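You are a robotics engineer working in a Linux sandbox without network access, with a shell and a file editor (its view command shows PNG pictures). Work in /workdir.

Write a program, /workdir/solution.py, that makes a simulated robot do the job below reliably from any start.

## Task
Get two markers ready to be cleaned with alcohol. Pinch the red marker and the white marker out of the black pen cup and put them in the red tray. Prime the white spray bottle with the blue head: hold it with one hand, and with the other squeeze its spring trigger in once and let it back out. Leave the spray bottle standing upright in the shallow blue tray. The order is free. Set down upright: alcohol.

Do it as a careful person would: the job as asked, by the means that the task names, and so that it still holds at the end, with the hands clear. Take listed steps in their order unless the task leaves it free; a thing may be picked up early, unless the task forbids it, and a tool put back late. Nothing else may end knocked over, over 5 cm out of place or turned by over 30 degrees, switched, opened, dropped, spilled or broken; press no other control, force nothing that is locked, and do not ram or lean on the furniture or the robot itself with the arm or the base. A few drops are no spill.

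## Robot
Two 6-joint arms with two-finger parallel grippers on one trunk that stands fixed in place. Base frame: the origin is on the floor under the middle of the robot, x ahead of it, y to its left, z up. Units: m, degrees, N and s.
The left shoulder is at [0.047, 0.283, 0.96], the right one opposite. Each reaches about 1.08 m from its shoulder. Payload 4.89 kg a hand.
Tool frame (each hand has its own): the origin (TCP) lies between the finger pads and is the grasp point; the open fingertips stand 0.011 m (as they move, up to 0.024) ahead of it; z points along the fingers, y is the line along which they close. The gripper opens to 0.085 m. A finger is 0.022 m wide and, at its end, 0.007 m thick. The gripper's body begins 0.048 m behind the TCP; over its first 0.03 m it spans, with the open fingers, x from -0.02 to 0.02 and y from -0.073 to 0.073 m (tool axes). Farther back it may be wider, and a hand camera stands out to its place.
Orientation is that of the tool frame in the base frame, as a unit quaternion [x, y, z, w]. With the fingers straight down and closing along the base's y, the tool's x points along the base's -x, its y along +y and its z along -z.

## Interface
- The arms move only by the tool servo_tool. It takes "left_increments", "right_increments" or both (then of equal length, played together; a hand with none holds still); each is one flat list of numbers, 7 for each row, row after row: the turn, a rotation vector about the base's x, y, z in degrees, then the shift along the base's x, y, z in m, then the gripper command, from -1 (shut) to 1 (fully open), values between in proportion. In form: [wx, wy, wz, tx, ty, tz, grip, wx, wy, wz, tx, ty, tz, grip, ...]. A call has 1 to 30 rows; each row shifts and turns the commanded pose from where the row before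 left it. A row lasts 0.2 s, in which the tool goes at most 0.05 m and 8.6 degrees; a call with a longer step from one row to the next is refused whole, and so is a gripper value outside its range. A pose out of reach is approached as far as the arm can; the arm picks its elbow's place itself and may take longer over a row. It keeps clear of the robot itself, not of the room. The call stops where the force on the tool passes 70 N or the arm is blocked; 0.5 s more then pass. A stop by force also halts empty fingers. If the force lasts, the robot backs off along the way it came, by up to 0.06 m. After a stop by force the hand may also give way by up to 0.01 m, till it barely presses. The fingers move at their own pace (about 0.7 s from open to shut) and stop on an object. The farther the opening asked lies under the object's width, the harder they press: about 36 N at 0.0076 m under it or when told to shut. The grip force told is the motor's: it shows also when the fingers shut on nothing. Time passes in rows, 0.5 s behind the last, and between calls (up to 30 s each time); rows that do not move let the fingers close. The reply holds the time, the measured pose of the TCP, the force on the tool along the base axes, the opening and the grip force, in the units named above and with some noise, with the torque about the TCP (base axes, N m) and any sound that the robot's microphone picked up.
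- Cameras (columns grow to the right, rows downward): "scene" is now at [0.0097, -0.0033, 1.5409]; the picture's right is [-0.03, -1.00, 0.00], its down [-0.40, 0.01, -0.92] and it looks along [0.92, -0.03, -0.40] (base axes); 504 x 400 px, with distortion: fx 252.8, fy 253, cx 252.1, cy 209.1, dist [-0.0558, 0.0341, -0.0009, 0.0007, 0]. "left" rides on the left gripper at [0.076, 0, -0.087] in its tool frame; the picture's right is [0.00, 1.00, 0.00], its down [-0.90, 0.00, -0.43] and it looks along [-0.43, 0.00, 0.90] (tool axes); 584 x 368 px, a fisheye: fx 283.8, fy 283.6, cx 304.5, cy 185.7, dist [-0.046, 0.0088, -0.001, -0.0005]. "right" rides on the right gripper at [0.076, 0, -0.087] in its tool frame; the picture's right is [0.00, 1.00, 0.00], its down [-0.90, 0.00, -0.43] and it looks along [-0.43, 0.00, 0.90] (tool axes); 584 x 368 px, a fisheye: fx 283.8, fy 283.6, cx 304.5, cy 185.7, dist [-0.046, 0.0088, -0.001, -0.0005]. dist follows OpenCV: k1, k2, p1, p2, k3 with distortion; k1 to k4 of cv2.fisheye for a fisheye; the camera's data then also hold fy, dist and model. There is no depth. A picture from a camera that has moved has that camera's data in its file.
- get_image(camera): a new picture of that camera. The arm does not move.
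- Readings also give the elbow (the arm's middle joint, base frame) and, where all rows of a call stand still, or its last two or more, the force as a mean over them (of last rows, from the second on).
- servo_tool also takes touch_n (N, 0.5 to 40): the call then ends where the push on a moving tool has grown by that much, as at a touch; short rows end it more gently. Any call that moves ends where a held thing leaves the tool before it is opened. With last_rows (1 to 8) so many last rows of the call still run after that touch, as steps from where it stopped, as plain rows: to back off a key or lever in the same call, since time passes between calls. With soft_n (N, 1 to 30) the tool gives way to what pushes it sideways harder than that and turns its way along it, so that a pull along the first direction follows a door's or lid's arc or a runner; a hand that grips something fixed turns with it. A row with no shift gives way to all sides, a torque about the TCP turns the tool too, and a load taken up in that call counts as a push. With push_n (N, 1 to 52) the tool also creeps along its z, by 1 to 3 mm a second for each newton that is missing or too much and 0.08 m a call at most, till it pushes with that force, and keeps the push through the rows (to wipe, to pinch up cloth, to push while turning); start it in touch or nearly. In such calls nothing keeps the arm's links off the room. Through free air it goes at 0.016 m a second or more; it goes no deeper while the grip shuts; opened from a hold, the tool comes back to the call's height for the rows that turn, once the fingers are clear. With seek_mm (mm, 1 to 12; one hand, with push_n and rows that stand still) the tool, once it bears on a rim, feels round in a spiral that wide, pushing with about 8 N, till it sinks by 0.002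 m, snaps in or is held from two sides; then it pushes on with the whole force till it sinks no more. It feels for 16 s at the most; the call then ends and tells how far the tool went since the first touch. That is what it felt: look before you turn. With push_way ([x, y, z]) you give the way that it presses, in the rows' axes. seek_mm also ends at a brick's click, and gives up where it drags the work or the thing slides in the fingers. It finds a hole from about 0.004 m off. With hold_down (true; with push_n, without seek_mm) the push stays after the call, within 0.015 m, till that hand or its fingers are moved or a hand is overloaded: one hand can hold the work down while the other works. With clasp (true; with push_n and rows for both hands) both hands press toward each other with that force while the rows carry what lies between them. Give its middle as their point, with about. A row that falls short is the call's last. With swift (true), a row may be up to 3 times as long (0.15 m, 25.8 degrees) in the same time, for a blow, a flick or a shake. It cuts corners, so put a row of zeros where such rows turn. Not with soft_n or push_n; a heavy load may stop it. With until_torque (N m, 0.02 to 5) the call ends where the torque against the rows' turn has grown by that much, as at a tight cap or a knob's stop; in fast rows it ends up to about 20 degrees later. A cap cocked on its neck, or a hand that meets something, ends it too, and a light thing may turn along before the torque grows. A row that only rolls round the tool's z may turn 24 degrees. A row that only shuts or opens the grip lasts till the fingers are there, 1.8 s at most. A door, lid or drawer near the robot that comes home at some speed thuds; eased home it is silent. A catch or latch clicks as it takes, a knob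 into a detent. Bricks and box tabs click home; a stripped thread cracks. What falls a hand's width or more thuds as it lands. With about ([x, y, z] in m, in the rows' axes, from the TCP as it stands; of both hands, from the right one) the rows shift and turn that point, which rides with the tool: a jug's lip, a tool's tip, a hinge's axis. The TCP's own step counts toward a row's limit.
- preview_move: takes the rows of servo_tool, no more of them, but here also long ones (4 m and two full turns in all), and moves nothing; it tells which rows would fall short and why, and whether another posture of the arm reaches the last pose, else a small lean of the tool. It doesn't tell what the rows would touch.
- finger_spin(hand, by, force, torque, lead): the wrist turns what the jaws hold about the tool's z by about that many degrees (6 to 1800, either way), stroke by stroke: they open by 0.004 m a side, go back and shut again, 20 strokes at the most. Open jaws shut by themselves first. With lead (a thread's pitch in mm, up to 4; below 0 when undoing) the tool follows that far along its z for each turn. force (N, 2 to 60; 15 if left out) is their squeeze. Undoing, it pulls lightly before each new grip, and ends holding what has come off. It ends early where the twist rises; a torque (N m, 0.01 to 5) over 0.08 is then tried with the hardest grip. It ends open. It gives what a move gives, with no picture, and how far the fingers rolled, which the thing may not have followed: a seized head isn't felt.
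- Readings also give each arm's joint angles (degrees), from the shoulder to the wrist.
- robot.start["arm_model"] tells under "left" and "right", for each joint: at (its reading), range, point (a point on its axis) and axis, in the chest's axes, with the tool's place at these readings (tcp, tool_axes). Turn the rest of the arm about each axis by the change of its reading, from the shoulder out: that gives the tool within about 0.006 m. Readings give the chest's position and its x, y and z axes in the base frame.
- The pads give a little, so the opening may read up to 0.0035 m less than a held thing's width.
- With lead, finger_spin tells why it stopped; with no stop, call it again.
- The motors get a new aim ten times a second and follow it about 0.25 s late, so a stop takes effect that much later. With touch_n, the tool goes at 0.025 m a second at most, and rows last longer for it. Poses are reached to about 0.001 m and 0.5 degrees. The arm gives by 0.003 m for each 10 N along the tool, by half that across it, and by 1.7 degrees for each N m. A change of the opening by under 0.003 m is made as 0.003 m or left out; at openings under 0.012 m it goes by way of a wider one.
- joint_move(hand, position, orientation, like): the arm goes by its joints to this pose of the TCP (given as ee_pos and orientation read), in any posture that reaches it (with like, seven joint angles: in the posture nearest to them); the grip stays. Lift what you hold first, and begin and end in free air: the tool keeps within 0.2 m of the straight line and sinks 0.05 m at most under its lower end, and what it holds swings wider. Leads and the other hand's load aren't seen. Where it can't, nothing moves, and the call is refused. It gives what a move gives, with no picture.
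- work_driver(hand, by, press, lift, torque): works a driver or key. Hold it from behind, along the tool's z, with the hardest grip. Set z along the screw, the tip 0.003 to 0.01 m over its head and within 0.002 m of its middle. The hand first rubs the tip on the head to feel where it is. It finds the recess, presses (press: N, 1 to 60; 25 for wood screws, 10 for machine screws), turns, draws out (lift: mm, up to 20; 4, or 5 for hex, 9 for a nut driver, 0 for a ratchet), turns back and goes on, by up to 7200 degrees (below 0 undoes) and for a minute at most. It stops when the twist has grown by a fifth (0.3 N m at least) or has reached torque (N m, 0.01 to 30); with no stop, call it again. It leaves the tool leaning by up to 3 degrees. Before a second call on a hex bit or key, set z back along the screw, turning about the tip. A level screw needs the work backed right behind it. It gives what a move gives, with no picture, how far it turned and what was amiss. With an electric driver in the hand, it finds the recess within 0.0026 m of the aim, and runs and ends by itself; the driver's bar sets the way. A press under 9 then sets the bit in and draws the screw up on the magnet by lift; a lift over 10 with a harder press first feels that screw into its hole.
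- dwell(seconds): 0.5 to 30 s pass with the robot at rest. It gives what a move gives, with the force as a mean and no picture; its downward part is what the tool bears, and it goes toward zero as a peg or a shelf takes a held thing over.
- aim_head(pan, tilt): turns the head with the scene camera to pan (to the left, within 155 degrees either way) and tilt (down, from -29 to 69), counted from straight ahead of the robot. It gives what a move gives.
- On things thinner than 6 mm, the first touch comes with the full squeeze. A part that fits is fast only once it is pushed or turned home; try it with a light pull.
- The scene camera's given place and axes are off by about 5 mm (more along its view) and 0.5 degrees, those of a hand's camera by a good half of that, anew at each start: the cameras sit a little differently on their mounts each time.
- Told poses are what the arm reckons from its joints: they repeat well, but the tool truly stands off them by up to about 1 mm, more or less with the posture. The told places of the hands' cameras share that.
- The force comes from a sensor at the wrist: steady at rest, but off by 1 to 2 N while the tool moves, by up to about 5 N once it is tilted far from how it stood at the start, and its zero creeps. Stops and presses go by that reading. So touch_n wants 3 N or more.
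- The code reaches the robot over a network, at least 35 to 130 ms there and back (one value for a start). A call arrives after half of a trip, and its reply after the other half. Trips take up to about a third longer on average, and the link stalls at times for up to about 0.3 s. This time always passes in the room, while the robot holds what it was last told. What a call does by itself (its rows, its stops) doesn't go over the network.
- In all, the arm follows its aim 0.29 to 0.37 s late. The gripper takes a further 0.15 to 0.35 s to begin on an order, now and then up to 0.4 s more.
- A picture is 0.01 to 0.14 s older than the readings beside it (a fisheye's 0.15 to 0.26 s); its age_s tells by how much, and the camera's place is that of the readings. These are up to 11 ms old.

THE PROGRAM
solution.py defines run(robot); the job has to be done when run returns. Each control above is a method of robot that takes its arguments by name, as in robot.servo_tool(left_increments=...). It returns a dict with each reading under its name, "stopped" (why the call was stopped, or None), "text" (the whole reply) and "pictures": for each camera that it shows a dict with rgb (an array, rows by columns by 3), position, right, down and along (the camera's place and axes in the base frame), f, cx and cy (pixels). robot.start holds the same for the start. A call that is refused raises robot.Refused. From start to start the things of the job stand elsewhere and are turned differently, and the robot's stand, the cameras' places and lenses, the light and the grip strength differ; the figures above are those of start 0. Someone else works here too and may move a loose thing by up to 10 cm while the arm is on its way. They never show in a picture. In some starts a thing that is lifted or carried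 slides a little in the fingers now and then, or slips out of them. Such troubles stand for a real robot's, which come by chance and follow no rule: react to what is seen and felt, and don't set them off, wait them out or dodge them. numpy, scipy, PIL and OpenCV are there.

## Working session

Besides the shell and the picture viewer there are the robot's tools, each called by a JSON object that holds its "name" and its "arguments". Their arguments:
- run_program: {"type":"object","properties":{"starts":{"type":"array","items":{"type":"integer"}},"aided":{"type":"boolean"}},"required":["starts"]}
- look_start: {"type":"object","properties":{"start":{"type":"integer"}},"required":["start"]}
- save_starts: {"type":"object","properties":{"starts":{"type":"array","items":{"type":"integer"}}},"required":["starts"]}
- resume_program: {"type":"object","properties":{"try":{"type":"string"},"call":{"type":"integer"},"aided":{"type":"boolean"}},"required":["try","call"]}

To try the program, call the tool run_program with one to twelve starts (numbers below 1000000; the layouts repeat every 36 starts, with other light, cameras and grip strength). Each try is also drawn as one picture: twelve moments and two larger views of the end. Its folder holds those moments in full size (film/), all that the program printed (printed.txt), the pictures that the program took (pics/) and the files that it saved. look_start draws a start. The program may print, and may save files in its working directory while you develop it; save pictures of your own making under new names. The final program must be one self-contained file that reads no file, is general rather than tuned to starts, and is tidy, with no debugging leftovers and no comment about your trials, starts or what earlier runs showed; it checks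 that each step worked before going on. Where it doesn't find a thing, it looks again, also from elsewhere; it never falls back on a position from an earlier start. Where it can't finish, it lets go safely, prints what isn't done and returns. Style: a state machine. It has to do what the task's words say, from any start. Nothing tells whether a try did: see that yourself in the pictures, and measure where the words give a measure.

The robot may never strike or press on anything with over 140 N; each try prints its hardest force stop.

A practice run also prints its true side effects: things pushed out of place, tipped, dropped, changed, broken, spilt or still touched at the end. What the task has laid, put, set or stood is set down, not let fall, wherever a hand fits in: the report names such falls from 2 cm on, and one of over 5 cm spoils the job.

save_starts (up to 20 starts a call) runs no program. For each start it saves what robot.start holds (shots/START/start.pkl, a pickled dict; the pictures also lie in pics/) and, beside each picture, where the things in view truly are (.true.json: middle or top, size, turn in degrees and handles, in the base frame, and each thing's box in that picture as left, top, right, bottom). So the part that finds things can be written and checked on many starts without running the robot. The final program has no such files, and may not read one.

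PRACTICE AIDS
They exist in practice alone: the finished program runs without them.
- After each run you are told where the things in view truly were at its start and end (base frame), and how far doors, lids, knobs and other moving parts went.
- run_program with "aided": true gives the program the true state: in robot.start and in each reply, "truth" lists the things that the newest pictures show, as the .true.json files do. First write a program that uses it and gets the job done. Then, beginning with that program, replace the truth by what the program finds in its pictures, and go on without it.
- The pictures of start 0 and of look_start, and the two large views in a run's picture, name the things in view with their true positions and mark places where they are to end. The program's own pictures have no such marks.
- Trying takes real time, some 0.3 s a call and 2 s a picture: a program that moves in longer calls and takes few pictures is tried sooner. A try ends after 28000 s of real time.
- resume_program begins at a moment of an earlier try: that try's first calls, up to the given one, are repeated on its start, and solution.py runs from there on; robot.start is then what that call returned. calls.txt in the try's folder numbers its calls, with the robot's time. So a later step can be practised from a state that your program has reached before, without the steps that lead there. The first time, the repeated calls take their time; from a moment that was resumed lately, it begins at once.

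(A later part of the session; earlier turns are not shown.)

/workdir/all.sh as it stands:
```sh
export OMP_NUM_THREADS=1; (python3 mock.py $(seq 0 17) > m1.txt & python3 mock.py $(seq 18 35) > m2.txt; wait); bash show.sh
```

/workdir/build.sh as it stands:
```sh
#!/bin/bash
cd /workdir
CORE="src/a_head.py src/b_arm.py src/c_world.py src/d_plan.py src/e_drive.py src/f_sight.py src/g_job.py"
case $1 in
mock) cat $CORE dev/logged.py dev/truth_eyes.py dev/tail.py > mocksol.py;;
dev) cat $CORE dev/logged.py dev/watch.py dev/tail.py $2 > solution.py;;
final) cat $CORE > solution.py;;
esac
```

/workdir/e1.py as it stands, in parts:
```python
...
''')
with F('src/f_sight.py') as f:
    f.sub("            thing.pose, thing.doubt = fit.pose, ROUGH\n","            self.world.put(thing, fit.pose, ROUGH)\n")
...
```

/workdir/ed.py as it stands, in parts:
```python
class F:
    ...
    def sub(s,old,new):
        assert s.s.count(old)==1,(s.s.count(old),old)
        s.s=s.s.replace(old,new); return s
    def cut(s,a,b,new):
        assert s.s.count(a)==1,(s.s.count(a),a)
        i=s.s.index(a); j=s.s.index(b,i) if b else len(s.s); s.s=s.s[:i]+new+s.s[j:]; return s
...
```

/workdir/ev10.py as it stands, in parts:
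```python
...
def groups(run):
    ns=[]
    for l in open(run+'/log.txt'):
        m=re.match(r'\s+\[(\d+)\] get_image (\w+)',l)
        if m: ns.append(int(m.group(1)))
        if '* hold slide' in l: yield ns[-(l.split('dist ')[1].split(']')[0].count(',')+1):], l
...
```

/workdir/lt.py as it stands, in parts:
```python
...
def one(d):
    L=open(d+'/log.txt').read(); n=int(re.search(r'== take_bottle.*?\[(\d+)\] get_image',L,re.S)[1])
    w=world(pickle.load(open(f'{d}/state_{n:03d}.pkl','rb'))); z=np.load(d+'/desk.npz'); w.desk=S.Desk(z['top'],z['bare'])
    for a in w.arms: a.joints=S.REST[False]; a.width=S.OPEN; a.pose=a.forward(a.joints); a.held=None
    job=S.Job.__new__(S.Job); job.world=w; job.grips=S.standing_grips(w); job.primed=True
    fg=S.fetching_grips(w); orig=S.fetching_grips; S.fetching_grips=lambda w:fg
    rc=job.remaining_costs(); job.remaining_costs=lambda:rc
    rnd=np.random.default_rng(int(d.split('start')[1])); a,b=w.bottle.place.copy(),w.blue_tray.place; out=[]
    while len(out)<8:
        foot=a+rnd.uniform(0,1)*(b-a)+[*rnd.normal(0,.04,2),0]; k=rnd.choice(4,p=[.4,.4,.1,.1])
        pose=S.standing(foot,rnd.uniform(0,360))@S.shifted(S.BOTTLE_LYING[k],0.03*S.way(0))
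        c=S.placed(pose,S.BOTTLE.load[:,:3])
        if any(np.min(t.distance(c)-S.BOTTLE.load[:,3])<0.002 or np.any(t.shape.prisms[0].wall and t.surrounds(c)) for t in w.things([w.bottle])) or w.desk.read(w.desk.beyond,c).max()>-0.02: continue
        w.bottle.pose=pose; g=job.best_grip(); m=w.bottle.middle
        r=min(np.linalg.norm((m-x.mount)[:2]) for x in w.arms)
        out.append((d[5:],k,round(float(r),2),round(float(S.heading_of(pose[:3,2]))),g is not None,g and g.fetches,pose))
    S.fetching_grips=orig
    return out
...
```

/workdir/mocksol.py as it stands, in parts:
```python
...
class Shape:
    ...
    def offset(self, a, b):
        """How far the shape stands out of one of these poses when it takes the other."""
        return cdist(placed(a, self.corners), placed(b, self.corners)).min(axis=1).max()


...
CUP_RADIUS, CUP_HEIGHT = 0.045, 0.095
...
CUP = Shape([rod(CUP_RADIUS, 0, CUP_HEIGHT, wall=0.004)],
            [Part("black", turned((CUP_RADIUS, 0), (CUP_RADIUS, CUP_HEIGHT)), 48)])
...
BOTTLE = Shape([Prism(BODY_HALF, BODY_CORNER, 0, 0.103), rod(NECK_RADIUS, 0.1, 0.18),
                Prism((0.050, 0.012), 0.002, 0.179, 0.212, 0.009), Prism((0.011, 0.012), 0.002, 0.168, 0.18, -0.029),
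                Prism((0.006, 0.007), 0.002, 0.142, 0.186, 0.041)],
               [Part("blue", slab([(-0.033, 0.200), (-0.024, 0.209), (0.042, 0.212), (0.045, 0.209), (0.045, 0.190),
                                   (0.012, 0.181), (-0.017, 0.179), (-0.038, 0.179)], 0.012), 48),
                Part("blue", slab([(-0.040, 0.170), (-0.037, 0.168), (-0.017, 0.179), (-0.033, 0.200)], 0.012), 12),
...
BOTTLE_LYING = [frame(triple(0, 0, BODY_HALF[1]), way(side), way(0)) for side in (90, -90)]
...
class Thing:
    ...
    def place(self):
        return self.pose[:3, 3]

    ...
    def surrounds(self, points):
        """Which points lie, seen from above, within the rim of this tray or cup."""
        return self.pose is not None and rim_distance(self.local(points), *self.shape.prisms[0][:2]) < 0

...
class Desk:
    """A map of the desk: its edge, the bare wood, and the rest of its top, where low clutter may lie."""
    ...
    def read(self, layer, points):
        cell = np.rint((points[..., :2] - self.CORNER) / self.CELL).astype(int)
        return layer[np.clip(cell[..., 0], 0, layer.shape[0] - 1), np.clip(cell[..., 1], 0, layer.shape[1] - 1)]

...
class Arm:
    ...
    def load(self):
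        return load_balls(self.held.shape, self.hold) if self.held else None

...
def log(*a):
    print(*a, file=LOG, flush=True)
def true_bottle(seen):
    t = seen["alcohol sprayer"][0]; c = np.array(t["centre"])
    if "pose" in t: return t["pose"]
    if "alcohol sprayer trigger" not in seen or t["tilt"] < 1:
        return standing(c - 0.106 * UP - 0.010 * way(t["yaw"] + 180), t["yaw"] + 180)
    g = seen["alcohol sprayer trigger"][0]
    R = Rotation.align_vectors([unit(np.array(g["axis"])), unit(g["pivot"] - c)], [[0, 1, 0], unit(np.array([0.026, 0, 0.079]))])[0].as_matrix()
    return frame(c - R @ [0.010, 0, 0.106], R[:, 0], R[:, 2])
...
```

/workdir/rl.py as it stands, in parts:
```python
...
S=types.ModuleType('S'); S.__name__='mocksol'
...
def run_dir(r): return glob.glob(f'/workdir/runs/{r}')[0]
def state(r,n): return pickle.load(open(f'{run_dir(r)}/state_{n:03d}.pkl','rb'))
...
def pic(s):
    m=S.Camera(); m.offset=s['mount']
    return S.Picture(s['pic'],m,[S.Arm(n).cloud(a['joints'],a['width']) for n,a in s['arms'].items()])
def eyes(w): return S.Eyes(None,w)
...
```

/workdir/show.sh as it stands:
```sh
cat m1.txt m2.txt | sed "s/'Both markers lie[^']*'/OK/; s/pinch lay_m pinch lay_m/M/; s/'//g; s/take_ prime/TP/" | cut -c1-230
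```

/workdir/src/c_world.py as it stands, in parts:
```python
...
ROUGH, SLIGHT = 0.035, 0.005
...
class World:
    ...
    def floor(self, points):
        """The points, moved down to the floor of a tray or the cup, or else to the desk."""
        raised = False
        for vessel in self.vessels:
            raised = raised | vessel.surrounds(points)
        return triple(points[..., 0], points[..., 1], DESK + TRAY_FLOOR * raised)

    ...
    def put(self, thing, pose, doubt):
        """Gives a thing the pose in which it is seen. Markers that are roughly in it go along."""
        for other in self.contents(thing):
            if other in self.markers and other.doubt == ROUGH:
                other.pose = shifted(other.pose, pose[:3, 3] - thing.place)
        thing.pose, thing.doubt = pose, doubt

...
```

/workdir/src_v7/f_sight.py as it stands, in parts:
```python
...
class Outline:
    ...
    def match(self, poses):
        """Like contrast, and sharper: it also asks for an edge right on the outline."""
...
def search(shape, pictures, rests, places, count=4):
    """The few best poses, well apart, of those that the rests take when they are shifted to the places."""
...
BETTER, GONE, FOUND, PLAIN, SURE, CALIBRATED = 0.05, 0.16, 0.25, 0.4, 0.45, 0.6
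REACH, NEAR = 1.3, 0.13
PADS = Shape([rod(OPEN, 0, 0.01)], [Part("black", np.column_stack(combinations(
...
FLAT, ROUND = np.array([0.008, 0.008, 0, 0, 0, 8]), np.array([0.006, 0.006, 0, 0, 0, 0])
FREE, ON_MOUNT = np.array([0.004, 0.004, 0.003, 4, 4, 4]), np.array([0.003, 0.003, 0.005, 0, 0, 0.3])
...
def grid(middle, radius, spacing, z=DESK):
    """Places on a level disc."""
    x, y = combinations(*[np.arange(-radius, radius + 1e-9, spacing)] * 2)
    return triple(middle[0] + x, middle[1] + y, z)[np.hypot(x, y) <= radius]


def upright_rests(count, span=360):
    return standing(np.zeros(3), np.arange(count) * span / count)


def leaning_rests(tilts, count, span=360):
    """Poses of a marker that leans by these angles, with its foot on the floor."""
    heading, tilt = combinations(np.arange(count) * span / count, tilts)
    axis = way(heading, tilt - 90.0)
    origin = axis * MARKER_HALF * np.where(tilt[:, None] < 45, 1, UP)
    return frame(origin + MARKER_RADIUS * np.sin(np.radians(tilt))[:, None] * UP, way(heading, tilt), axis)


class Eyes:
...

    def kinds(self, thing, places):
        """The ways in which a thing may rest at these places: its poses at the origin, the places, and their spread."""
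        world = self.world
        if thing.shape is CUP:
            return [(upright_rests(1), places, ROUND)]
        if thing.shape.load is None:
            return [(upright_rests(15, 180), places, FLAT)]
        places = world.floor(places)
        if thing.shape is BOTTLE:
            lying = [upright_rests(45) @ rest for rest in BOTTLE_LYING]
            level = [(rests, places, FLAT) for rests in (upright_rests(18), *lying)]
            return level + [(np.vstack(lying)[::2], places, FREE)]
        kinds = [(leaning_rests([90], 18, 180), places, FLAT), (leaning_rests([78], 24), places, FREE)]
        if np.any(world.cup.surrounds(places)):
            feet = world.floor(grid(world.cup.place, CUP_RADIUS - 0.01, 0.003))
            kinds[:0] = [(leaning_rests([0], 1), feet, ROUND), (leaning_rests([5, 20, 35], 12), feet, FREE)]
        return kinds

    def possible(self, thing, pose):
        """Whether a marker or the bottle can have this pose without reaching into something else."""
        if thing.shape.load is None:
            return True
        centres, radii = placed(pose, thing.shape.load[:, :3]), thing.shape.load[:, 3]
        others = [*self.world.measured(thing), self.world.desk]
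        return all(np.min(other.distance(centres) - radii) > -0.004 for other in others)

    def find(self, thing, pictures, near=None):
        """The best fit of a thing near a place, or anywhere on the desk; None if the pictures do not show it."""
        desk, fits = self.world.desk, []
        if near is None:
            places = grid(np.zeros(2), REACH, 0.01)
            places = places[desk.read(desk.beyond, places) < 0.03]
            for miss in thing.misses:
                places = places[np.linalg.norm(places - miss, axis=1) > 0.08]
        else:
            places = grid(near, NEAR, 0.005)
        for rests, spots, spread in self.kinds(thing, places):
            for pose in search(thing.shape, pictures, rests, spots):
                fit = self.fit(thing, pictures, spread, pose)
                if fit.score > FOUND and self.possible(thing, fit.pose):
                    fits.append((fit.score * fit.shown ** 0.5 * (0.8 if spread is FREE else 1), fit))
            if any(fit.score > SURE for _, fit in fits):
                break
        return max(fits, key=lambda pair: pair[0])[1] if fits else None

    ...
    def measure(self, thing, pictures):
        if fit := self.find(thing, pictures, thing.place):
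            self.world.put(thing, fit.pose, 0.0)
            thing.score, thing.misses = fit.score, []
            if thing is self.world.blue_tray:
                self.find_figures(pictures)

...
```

```bash
cd /workdir; cat > e.py <<'E'
from ed import F
with F('src/f_sight.py') as f:
    f.sub("REACH, NEAR = 1.3, 0.13","REACH, STRAY, NEAR = 1.3, 0.25, 0.13")
    f.cut("    def kinds(self, thing, places):","    def possible(self, thing, pose):",'''    def kinds(self, thing, places):
        """The ways in which a thing may rest at these places: poses at the origin, places, spread and likelihood."""
        world = self.world
        if thing.shape is CUP:
            return [(upright_rests(1), places, ROUND, 1)]
        if thing.shape.load is None:
            return [(upright_rests(15, 180), places, FLAT, 1)]
        places = world.floor(places)
        if thing.shape is BOTTLE:
            lying = [upright_rests(45) @ rest for rest in BOTTLE_LYING]
            return [(upright_rests(18), places, FLAT, 1), *((rests, places, FLAT, 0.8) for rests in lying),
                    (np.vstack(lying)[::2], places, FREE, 0.65)]
        kinds = [(leaning_rests([90], 18, 180), places, FLAT, 1), (leaning_rests([78], 24), places, FREE, 0.8)]
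        if np.any(world.cup.surrounds(places)):
            feet = world.floor(grid(world.cup.place, CUP_RADIUS - 0.01, 0.003))
            kinds[:0] = [(leaning_rests([0], 1), feet, ROUND, 1), (leaning_rests([5, 20, 35], 12), feet, FREE, 0.8)]
        return kinds

''')
    f.cut("    def find(self, thing, pictures, near=None):","            self.world.put(thing, fit.pose, 0.0)",'''    def find(self, thing, pictures, places):
        """The best fit of a thing at about one of these places; None if the pictures do not show it there."""
        fits = []
        for rests, spots, spread, likelihood in self.kinds(thing, places):
            for pose in search(thing.shape, pictures, rests, spots):
                fit = self.fit(thing, pictures, spread, pose)
                if fit.score > FOUND and self.possible(thing, fit.pose):
                    fits.append((likelihood * fit.score * fit.shown ** 0.5, fit))
            if any(fit.score > SURE for _, fit in fits):
                break
        return max(fits, key=lambda pair: pair[0])[1] if fits else None

    def locate(self, thing, pictures):
        """Places a thing roughly: not far from where it was or, if it is missing, anywhere on the desk."""
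        desk = self.world.desk
        places = grid(np.zeros(2), REACH, 0.01) if thing.pose is None else grid(thing.place, STRAY, 0.01)
        places = places[desk.read(desk.beyond, places) < 0.03]
        for miss in thing.misses:
            places = places[np.linalg.norm(places - miss, axis=1) > 0.08]
        if len(places) and (fit := self.find(thing, pictures, places)):
            self.world.put(thing, fit.pose, ROUGH)

    def measure(self, thing, pictures):
        if fit := self.find(thing, pictures, grid(thing.place, NEAR, 0.005)):
''')
E
python3 e.py; sed -n '/def kinds/,/def find_figures/p' src/f_sight.py | grep -n "def \|world.put"; grep -n "find\|locate" dev/truth_eyes.py | cut -c1-140
cat > t.py <<'E'
from rl import *
import sys,time
# every survey/search 'locate spray bottle' and every 'measure spray bottle' that was not upright or was wrong, replayed
cases=[]
for f in sorted(glob.glob('runs/0[1-4]*/log.txt')):
    r=f.split('/')[1]; imgs=[]; first=True; st=''
    for l in open(f):
        m=re.match(r'  \[(\d+)\] get_image (\w+)',l)
        if m: imgs.append((int(m[1]),m[2]))
        if l.startswith('=='): st=l[3:].strip()
        if '* locate spray' in l:
            if not first and st=='survey': cases.append((r,'locate',[imgs[-1][0]],l.strip()))
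            first=False
        if '* measure spray' in l and 'z[0.0, 0.0, 1.0]' not in l.replace('-0.0','0.0'): cases.append((r,'measure',[i for i,_ in imgs[-3:]],l.strip()))
print(len(cases))
for r,kind,ns,l in cases[int(sys.argv[1])::2]:
    try:
        ss=[state(r,n) for n in ns]; w=world(ss[-1]); ps=[pic(s) for s in ss]; e=eyes(w); b=w.bottle
        d=np.load(run_dir(r)+'/desk.npz'); w.desk=S.Desk(d['top'],d['bare'])
        if b.pose is None: continue
        old=b.place.copy(); getattr(e,kind)(b,ps); t=S.true_bottle(ss[-1]['seen']) if ss[-1]['seen'] else None
        print(r,kind,ns[-1],'kept' if np.all(old==b.place) else '',b.place.round(2),round(b.pose[2,2],1),'off',None if t is None else round(1000*b.shape.offset(b.pose,t)),'| was',l[-52:],flush=True)
    except Exception as x: print(r,kind,ns,'EXC',repr(x)[:60])
E
export OMP_NUM_THREADS=1; (timeout 550 python3 t.py 0 > o1.txt 2>&1 & timeout 550 python3 t.py 1 > o2.txt 2>&1; wait); cat o1.txt o2.txt | sort | cut -c1-150
```

```text
1:    def kinds(self, thing, places):
19:    def possible(self, thing, pose):
27:    def find(self, thing, pictures, places):
39:    def locate(self, thing, pictures):
47:            self.world.put(thing, fit.pose, ROUGH)
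49:    def measure(self, thing, pictures):
51:            self.world.put(thing, fit.pose, 0.0)
56:    def find_figures(self, pictures):
28:    def locate(s, thing, pictures): thing.pose, thing.doubt = s.true_pose(thing), ROUGH
38:    def find_slid(s, arm, own, sides): return None
012_start18 locate 150  [ 0.73 -0.5   1.08] 0.1 off 15 | was .0, 1.0] y154 0.35/1.00 ERR [-133, 221, -28] off 328
012_start18 locate 218  [ 0.73 -0.5   1.08] 0.1 off 16 | was 73] z[0.84, 0.51, 0.2] y120 - ERR [6, -5, -9] off 64
012_start18 locate 367  [ 0.73 -0.5   1.08] 0.1 off 17 | was 36, -0.01] y-111 0.37/1.00 ERR [105, 64, -7] off 166
012_start18 measure 197  [ 0.73 -0.49  1.08] 0.1 off 3 | was 9, 0.44, 0.12] y-174 0.25/0.95 ERR [-1, 0, 1] off 27
012_start18 measure 203  [ 0.73 -0.49  1.08] 0.1 off 2 | was 84, 0.51, 0.2] y120 0.33/0.98 ERR [7, -7, -9] off 59
012_start18 measure 224  [ 0.73 -0.49  1.08] 0.1 off 2 | was 73] z[0.84, 0.51, 0.2] y120 - ERR [6, -5, -9] off 64
012_start18 measure 241 kept [ 1.15 -0.34  1.07] -0.0 off 250 | was .74, -0.67, -0.01] y132 - ERR [421, 157, -8] off 250
012_start18 measure 260 kept [ 1.08 -0.28  1.08] 0.0 off 208 | was 0.58, -0.82, 0.01] y145 - ERR [350, 210, -7] off 208
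012_start18 measure 281 kept [ 1.08 -0.28  1.08] 0.0 off 209 | was 0.58, -0.82, 0.01] y145 - ERR [350, 211, -6] off 209
012_start18 measure 302 kept [ 1.08 -0.28  1.08] 0.0 off 208 | was 0.58, -0.81, 0.02] y144 - ERR [350, 210, -6] off 208
012_start18 measure 321 kept [ 1.08 -0.29  1.08] 0.0 off 207 | was [-0.6, -0.8, 0.02] y144 - ERR [349, 209, -6] off 207
012_start18 measure 337  [ 0.73 -0.5   1.08] 0.1 off 3 | was z[0.93, 0.35, 0.11] y-70 - ERR [31, -17, -8] off 103
012_start18 measure 358  [ 0.73 -0.49  1.08] 0.1 off 2 | was , 0.44, 0.14] y-168 0.27/0.97 ERR [1, -1, -2] off 28
012_start18 measure 375  [ 0.72 -0.49  1.08] 0.1 off 5 | was .93, -0.36, -0.01] y-111 - ERR [105, 64, -7] off 166
012_start47 locate 130 kept [0.7  0.2  1.06] 1.0 off 381 | was 0.0, -0.01, 1.0] y30 - ERR [127, -176, -310] off 381
012_start47 locate 401  [1.1  0.35 1.08] 0.0 off 12 | was 6, 0.98, -0.06] y-10 0.60/1.00 ERR [-2, 2, 7] off 27
012_start47 locate 437  [1.1  0.35 1.08] 0.0 off 13 | was 6, 0.99, -0.06] y-10 0.59/1.00 ERR [-2, 1, 6] off 27
012_start47 measure 144 kept [0.7  0.2  1.06] 1.0 off 469 | was 0.0, -0.01, 1.0] y30 - ERR [-389, -160, -13] off 469
012_start47 measure 167  [1.09 0.36 1.08] 0.0 off 6 | was 08] z[0.14, 0.99, -0.05] y-8 - ERR [16, 3, 5] off 39
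012_start47 measure 190  [1.09 0.36 1.08] 0.0 off 6 | was 08] z[0.14, 0.99, -0.05] y-8 - ERR [16, 3, 5] off 39
012_start47 measure 213  [1.09 0.36 1.08] 0.0 off 5 | was 083] z[0.14, 0.99, -0.06] y-8 - ERR [9, 1, 8] off 33
012_start47 measure 236  [1.09 0.36 1.08] 0.0 off 5 | was 81] z[0.13, 0.99, -0.05] y-8 - ERR [16, 3, 6] off 37
012_start47 measure 260  [1.1  0.36 1.08] 0.0 off 6 | was 08] z[0.12, 0.99, -0.05] y-7 - ERR [16, 3, 5] off 37
012_start47 measure 283  [1.1  0.36 1.08] 0.0 off 7 | was 08] z[0.12, 0.99, -0.05] y-7 - ERR [16, 3, 5] off 37
012_start47 measure 306  [1.09 0.36 1.08] 0.0 off 3 | was 08] z[0.15, 0.99, -0.05] y-9 - ERR [16, 3, 5] off 40
012_start47 measure 329  [1.1  0.36 1.08] 0.0 off 7 | was 08] z[0.13, 0.99, -0.05] y-7 - ERR [16, 2, 5] off 37
012_start47 measure 352  [1.09 0.36 1.08] 0.0 off 6 | was 08] z[0.13, 0.99, -0.05] y-8 - ERR [16, 3, 5] off 37
012_start47 measure 375  [1.1  0.36 1.08] 0.0 off 8 | was 08] z[0.12, 0.99, -0.05] y-7 - ERR [16, 3, 5] off 36
012_start47 measure 398  [1.09 0.36 1.08] 0.0 off 4 | was 0.08, 1.0, -0.02] y-5 0.43/1.00 ERR [-3, 1, 1] off 9
012_start47 measure 410  [1.09 0.36 1.08] 0.0 off 5 | was 2] z[0.16, 0.98, -0.06] y-10 - ERR [-2, 2, 7] off 27
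012_start47 measure 434  [1.09 0.36 1.08] 0.0 off 4 | was 0.09, 1.0, -0.02] y-5 0.42/1.00 ERR [-5, 1, 1] off 9
012_start47 measure 443  [1.1  0.36 1.08] 0.0 off 7 | was 1] z[0.16, 0.99, -0.06] y-10 - ERR [-2, 1, 6] off 27
013_start68 locate 136 kept [ 0.72 -0.29  1.05] 1.0 off 414 | was 0.01, -0.01, 1.0] y30 - ERR [242, 109, -329] off 414
013_start68 measure 146 kept [ 0.72 -0.29  1.05] 1.0 off 138 | was [-0.01, -0.01, 1.0] y30 - ERR [215, 50, -32] off 138
013_start68 measure 166  [ 0.51 -0.34  1.08] 0.1 off 2 | was [0.99, 0.07, 0.13] y4 0.35/1.00 ERR [-2, 1, 1] off 2
013_start69 locate 121  [ 0.97 -0.4   1.05] 1.0 off 37 | was .0, 0.0, 1.0] y-174 0.63/1.00 ERR [31, -6, 0] off 39
017_start80 locate 134 kept [ 0.76 -0.1   1.05] 1.0 off 525 | was 0.0, -0.0, 1.0] y-150 - ERR [216, 335, -346] off 525
017_start80 locate 139 kept [ 0.76 -0.1   1.05] 1.0 off 538 | was 0.0, -0.0, 1.0] y-150 - ERR [223, 348, -348] off 538
017_start80 locate 144 kept [ 0.76 -0.1   1.05] 1.0 off 439 | was 0.0, -0.0, 1.0] y-150 - ERR [184, 271, -293] off 439
017_start80 locate 177  [ 0.96 -0.27  1.08] 0.0 off 20 | was 0.81, -0.59, 0.0] y54 0.46/1.00 ERR [9, 1, 0] off 19
017_start80 locate 188  [ 0.96 -0.27  1.08] 0.0 off 19 | was 0.81, -0.59, 0.0] y54 0.46/1.00 ERR [9, 0, 0] off 19
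017_start80 locate 197  [ 0.96 -0.27  1.08] 0.0 off 20 | was 0.81, -0.59, 0.0] y54 0.46/1.00 ERR [9, 0, 0] off 19
017_start80 locate 207  [ 0.96 -0.27  1.08] 0.0 off 20 | was 0.81, -0.59, 0.0] y54 0.46/1.00 ERR [9, 0, 0] off 19
017_start80 locate 218  [ 0.95 -0.27  1.08] 0.0 off 19 | was 0.81, -0.59, 0.0] y54 0.46/1.00 ERR [9, 0, 0] off 19
017_start80 locate 229  [ 0.95 -0.27  1.08] 0.0 off 19 | was 0.81, -0.59, 0.0] y54 0.46/1.00 ERR [9, 1, 0] off 19
017_start80 locate 239  [ 0.95 -0.27  1.08] 0.0 off 19 | was 0.81, -0.59, 0.0] y54 0.46/1.00 ERR [9, 0, 0] off 19
017_start80 locate 250  [ 0.95 -0.27  1.08] 0.0 off 19 | was 0.81, -0.59, 0.0] y54 0.46/1.00 ERR [9, 0, 0] off 19
017_start80 locate 261  [ 0.95 -0.27  1.08] 0.0 off 19 | was 0.81, -0.59, 0.0] y54 0.46/1.00 ERR [8, 0, 0] off 19
017_start80 measure 174  [ 0.95 -0.26  1.08] 0.0 off 3 | was [0.76, -0.65, 0.0] y49 0.44/1.00 ERR [1, 3, 0] off 3
017_start80 measure 185  [ 0.95 -0.27  1.08] 0.0 off 1 | was [0.76, -0.65, 0.0] y50 0.38/1.00 ERR [1, 2, 0] off 2
017_start80 measure 194  [ 0.95 -0.27  1.08] 0.0 off 2 | was 0.77, -0.63, 0.0] y51 0.41/1.00 ERR [0, -1, 0] off 1
017_start80 measure 204  [ 0.94 -0.27  1.08] 0.0 off 4 | was .79, -0.61, 0.0] y52 0.40/0.99 ERR [-3, -2, 0] off 4
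017_start80 measure 215  [ 0.95 -0.26  1.08] 0.0 off 3 | was [0.76, -0.65, 0.0] y50 0.34/1.00 ERR [2, 2, 0] off 3
017_start80 measure 226  [ 0.95 -0.27  1.08] 0.0 off 2 | was 0.78, -0.63, 0.0] y51 0.39/0.97 ERR [-1, 0, 0] off 1
017_start80 measure 236  [ 0.95 -0.26  1.08] 0.0 off 3 | was [0.76, -0.65, 0.0] y49 0.43/1.00 ERR [2, 3, 0] off 3
017_start80 measure 247  [ 0.95 -0.27  1.08] 0.0 off 1 | was 0.77, -0.64, 0.0] y51 0.40/1.00 ERR [-1, 0, 0] off 1
017_start80 measure 258  [ 0.95 -0.26  1.08] 0.0 off 3 | was [0.76, -0.65, 0.0] y50 0.43/0.99 ERR [2, 2, 0] off 3
017_start80 measure 269  [ 0.95 -0.27  1.08] 0.0 off 3 | was .79, -0.61, 0.0] y52 0.42/0.99 ERR [-2, -3, 0] off 4
019_start89 locate 162  [ 0.83 -0.14  1.05] 1.0 off 27 | was .0, 0.0, 1.0] y-151 0.60/0.91 ERR [12, -3, 0] off 27
019_start93 locate 177  [ 0.84 -0.15  1.05] 1.0 off 7 | was z[0.0, 0.0, 1.0] y101 0.61/0.95 ERR [4, -6, 0] off 7
019_start93 locate 205  [ 0.83 -0.16  1.08] 0.0 off 7 | was  z[1.0, 0.0, 0.0] y90 0.43/0.97 ERR [5, -6, 0] off 8
019_start93 locate 215  [ 0.83 -0.16  1.08] 0.0 off 8 | was  z[1.0, 0.0, 0.0] y90 0.43/0.97 ERR [5, -6, 0] off 8
019_start93 locate 228  [ 0.83 -0.16  1.08] 0.0 off 8 | was  z[1.0, 0.0, 0.0] y90 0.43/0.97 ERR [5, -6, 0] off 7
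019_start93 locate 238  [ 0.83 -0.16  1.08] 0.0 off 7 | was  z[1.0, 0.0, 0.0] y90 0.43/0.97 ERR [5, -6, 0] off 7
019_start93 locate 249  [ 0.83 -0.16  1.08] 0.0 off 8 | was  z[1.0, 0.0, 0.0] y90 0.42/0.97 ERR [5, -6, 0] off 7
019_start93 locate 260  [ 0.83 -0.16  1.08] 0.0 off 6 | was  z[1.0, 0.0, 0.0] y90 0.43/0.97 ERR [5, -6, 0] off 8
019_start93 locate 271  [ 0.83 -0.16  1.08] 0.0 off 7 | was  z[1.0, 0.0, 0.0] y90 0.42/0.97 ERR [4, -6, 0] off 7
019_start93 locate 282  [ 0.83 -0.16  1.08] 0.0 off 8 | was  z[1.0, 0.0, 0.0] y90 0.43/0.97 ERR [5, -6, 0] off 7
019_start93 locate 291  [ 0.83 -0.16  1.08] 0.0 off 7 | was  z[1.0, 0.0, 0.0] y90 0.43/0.97 ERR [4, -5, 0] off 7
019_start93 locate 302  [ 0.83 -0.16  1.08] 0.0 off 6 | was  z[1.0, 0.0, 0.0] y90 0.42/0.97 ERR [5, -6, 0] off 8
019_start93 measure 212  [ 0.83 -0.15  1.08] 0.0 off 5 | was z[1.0, 0.03, 0.0] y92 0.39/0.95 ERR [1, -2, 0] off 5
019_start93 measure 225  [ 0.83 -0.15  1.08] 0.0 off 4 | was z[1.0, -0.01, 0.0] y90 0.46/1.00 ERR [0, 4, 0] off 4
019_start93 measure 235  [ 0.82 -0.15  1.08] 0.0 off 3 | was z[1.0, -0.0, 0.0] y90 0.41/1.00 ERR [-2, 3, 0] off 3
019_start93 measure 246  [ 0.82 -0.15  1.08] 0.0 off 6 | was z[1.0, 0.01, 0.0] y90 0.37/0.94 ERR [-4, 0, 0] off 5
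019_start93 measure 257  [ 0.83 -0.15  1.08] 0.0 off 3 | was ] z[1.0, 0.0, 0.0] y90 0.39/0.98 ERR [0, 2, 0] off 3
019_start93 measure 268  [ 0.83 -0.15  1.08] 0.0 off 4 | was z[1.0, 0.03, 0.0] y92 0.39/0.97 ERR [0, -2, 0] off 4
019_start93 measure 279  [ 0.83 -0.15  1.08] 0.0 off 2 | was [1.0, -0.02, 0.0] y89 0.33/0.89 ERR [-1, 3, 0] off 4
019_start93 measure 288  [ 0.83 -0.15  1.08] 0.0 off 2 | was z[1.0, 0.02, 0.0] y91 0.42/0.95 ERR [0, -2, 0] off 2
019_start93 measure 299  [ 0.83 -0.15  1.08] 0.0 off 4 | was z[1.0, 0.03, 0.0] y92 0.42/0.96 ERR [1, -3, 0] off 4
019_start93 measure 308  [ 0.83 -0.16  1.08] 0.0 off 5 | was z[1.0, 0.03, 0.0] y92 0.38/0.94 ERR [0, -3, 0] off 4
020_start93 locate 254  [ 0.73 -0.54  1.08] 0.0 off 21 | was .02, -1.0, 0.0] y-1 0.55/0.76 ERR [8, -17, 0] off 20
020_start93 locate 283  [ 0.75 -0.74  1.05] 1.0 off 71 | was 051] z[-0.0, 0.01, 1.0] y0 - ERR [-27, 23, 1] off 39
020_start93 measure 214  [ 0.83 -0.16  1.08] 0.0 off 3 | was z[1.0, 0.02, 0.0] y91 0.43/0.95 ERR [1, -3, 0] off 3
020_start93 measure 244  [ 0.7  -0.53  1.08] 0.0 off 6 | was z[0.02, -1.0, 0.0] y1 0.47/0.99 ERR [-5, 0, 0] off 6
020_start93 measure 261  [ 0.72 -0.53  1.08] 0.0 off 3 | was  z[0.02, -1.0, 0.0] y1 0.42/1.00 ERR [2, 0, 0] off 3
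024_start93 locate 128  [ 0.83 -0.15  1.05] 1.0 off 7 | was z[0.0, 0.0, 1.0] y102 0.61/0.94 ERR [0, -5, 0] off 6
024_start96 locate 125  [ 0.93 -0.07  1.05] 1.0 off 27 | was [0.0, 0.0, 1.0] y10 0.57/1.00 ERR [21, -9, 0] off 27
024_start98 locate 111  [ 0.99 -0.12  1.05] 1.0 off 45 | was 0.0, 0.0, 1.0] y147 0.58/0.88 ERR [43, -8, 0] off 46
034_start1019 locate 97  [0.94 0.24 1.05] 1.0 off 48 | was [0.0, 0.0, 1.0] y72 0.68/0.89 ERR [35, 27, 0] off 48
042_start1006 locate 155  [ 0.77 -0.25  1.05] 1.0 off 30 | was .3, 0.04] y163 0.32/0.95 ERR [364, -120, 33] off 563
042_start1006 measure 163 kept [ 1.11 -0.36  1.08] 0.0 off 587 | was [0.95, -0.3, 0.04] y163 - ERR [365, -165, 8] off 587
042_start1006 measure 178  [ 0.74 -0.2   1.08] 0.0 off 4 | was .18, 0.98, 0.0] y-170 0.39/0.96 ERR [2, -1, 0] off 4
92
92
```

```bash
cd /workdir && ./build.sh mock && bash all.sh 2>&1 | tail -15
```

```text
21  13s robot 458s M take_ put_a TP stand finis [gripr75/-90, gripr75/0, OK, m:h0.22,e-0.16 a:h0.13,e-0.27]
22  10s robot 368s M TP stand finis [gripr75/180, OK, m:h0.22,e-0.28 a:h0.11,e-0.30]
23  12s robot 458s M take_ put_a TP stand finis [gripr75/90, gripr75/0, OK, m:h0.22,e-0.28 a:h0.11,e-0.20]
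24  11s robot 360s M TP stand finis [gripr75/0, OK, m:h0.22,e-0.09 a:h0.13,e-0.16]
25  12s robot 444s M take_ put_a TP stand finis [gripr75/-90, gripr75/0, OK, m:h0.24,e-0.23 a:h0.15,e-0.31]
26  16s robot 512s M take_ put_a TP stand put_a take_ stand finis [gripr75/-90, gripr75/180, gripr75/-90, OK, m:h0.22,e-0.27 a:h0.11,e-0.22]
27  14s robot 474s M take_ put_a TP stand finis [gripr75/-90, gripl75/180, OK, m:h0.22,e-0.07 a:h0.13,e-0.12]
28  12s robot 469s M take_ put_a TP stand finis [gripr75/-90, gripr75/0, OK, m:h0.22,e-0.24 a:h0.11,e-0.23]
29  18s robot 465s M TP stand put_a take_ stand finis [gripl75/0, gripr137/45, OK, m:h0.22,e-0.17 a:h0.11,e-0.27]
30  11s robot 484s M take_ put_a TP stand finis [gripr75/90, gripr75/0, OK, m:h0.24,e-0.28 a:h0.11,e-0.15]
31  10s robot 367s M TP stand finis [gripr75/0, OK, m:h0.22,e-0.28 a:h0.13,e-0.24]
32  10s robot 384s M TP stand finis [gripr75/0, OK, m:h0.22,e-0.23 a:h0.13,e-0.20]
33  12s robot 471s M take_ put_a TP stand finis [gripr75/90, gripl75/0, OK, m:h0.22,e-0.28 a:h0.13,e-0.18]
34  16s robot 447s M TP stand put_a take_ stand finis [gripr75/180, gripr75/90, OK, m:h0.22,e-0.18 a:h0.11,e-0.26]
35  13s robot 480s M take_ put_a TP stand finis [gripr75/-90, gripl75/180, OK, m:h0.22,e-0.28 a:h0.13,e-0.14]
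```

```bash
cd /workdir && cat all.sh; ls *.log *.txt 2>/dev/null | head; ./build.sh final; awk 'length>120' solution.py | wc -l; wc -l solution.py; cp -r src src_v8; python -c "import ast;ast.parse(open('solution.py').read())"
```

```text
export OMP_NUM_THREADS=1; (python3 mock.py $(seq 0 17) > m1.txt & python3 mock.py $(seq 18 35) > m2.txt; wait); bash show.sh
a.txt
all.txt
all_new.txt
b.txt
m1.txt
m2.txt
o1.txt
o2.txt
t.txt
0
1916 solution.py
```

```bash
cd /workdir && cat m1.txt m2.txt | grep -c "OK"; bash show.sh | grep -vc OK; bash show.sh | wc -l; bash show.sh | grep -v OK | head
```

```text
0
0
36
```

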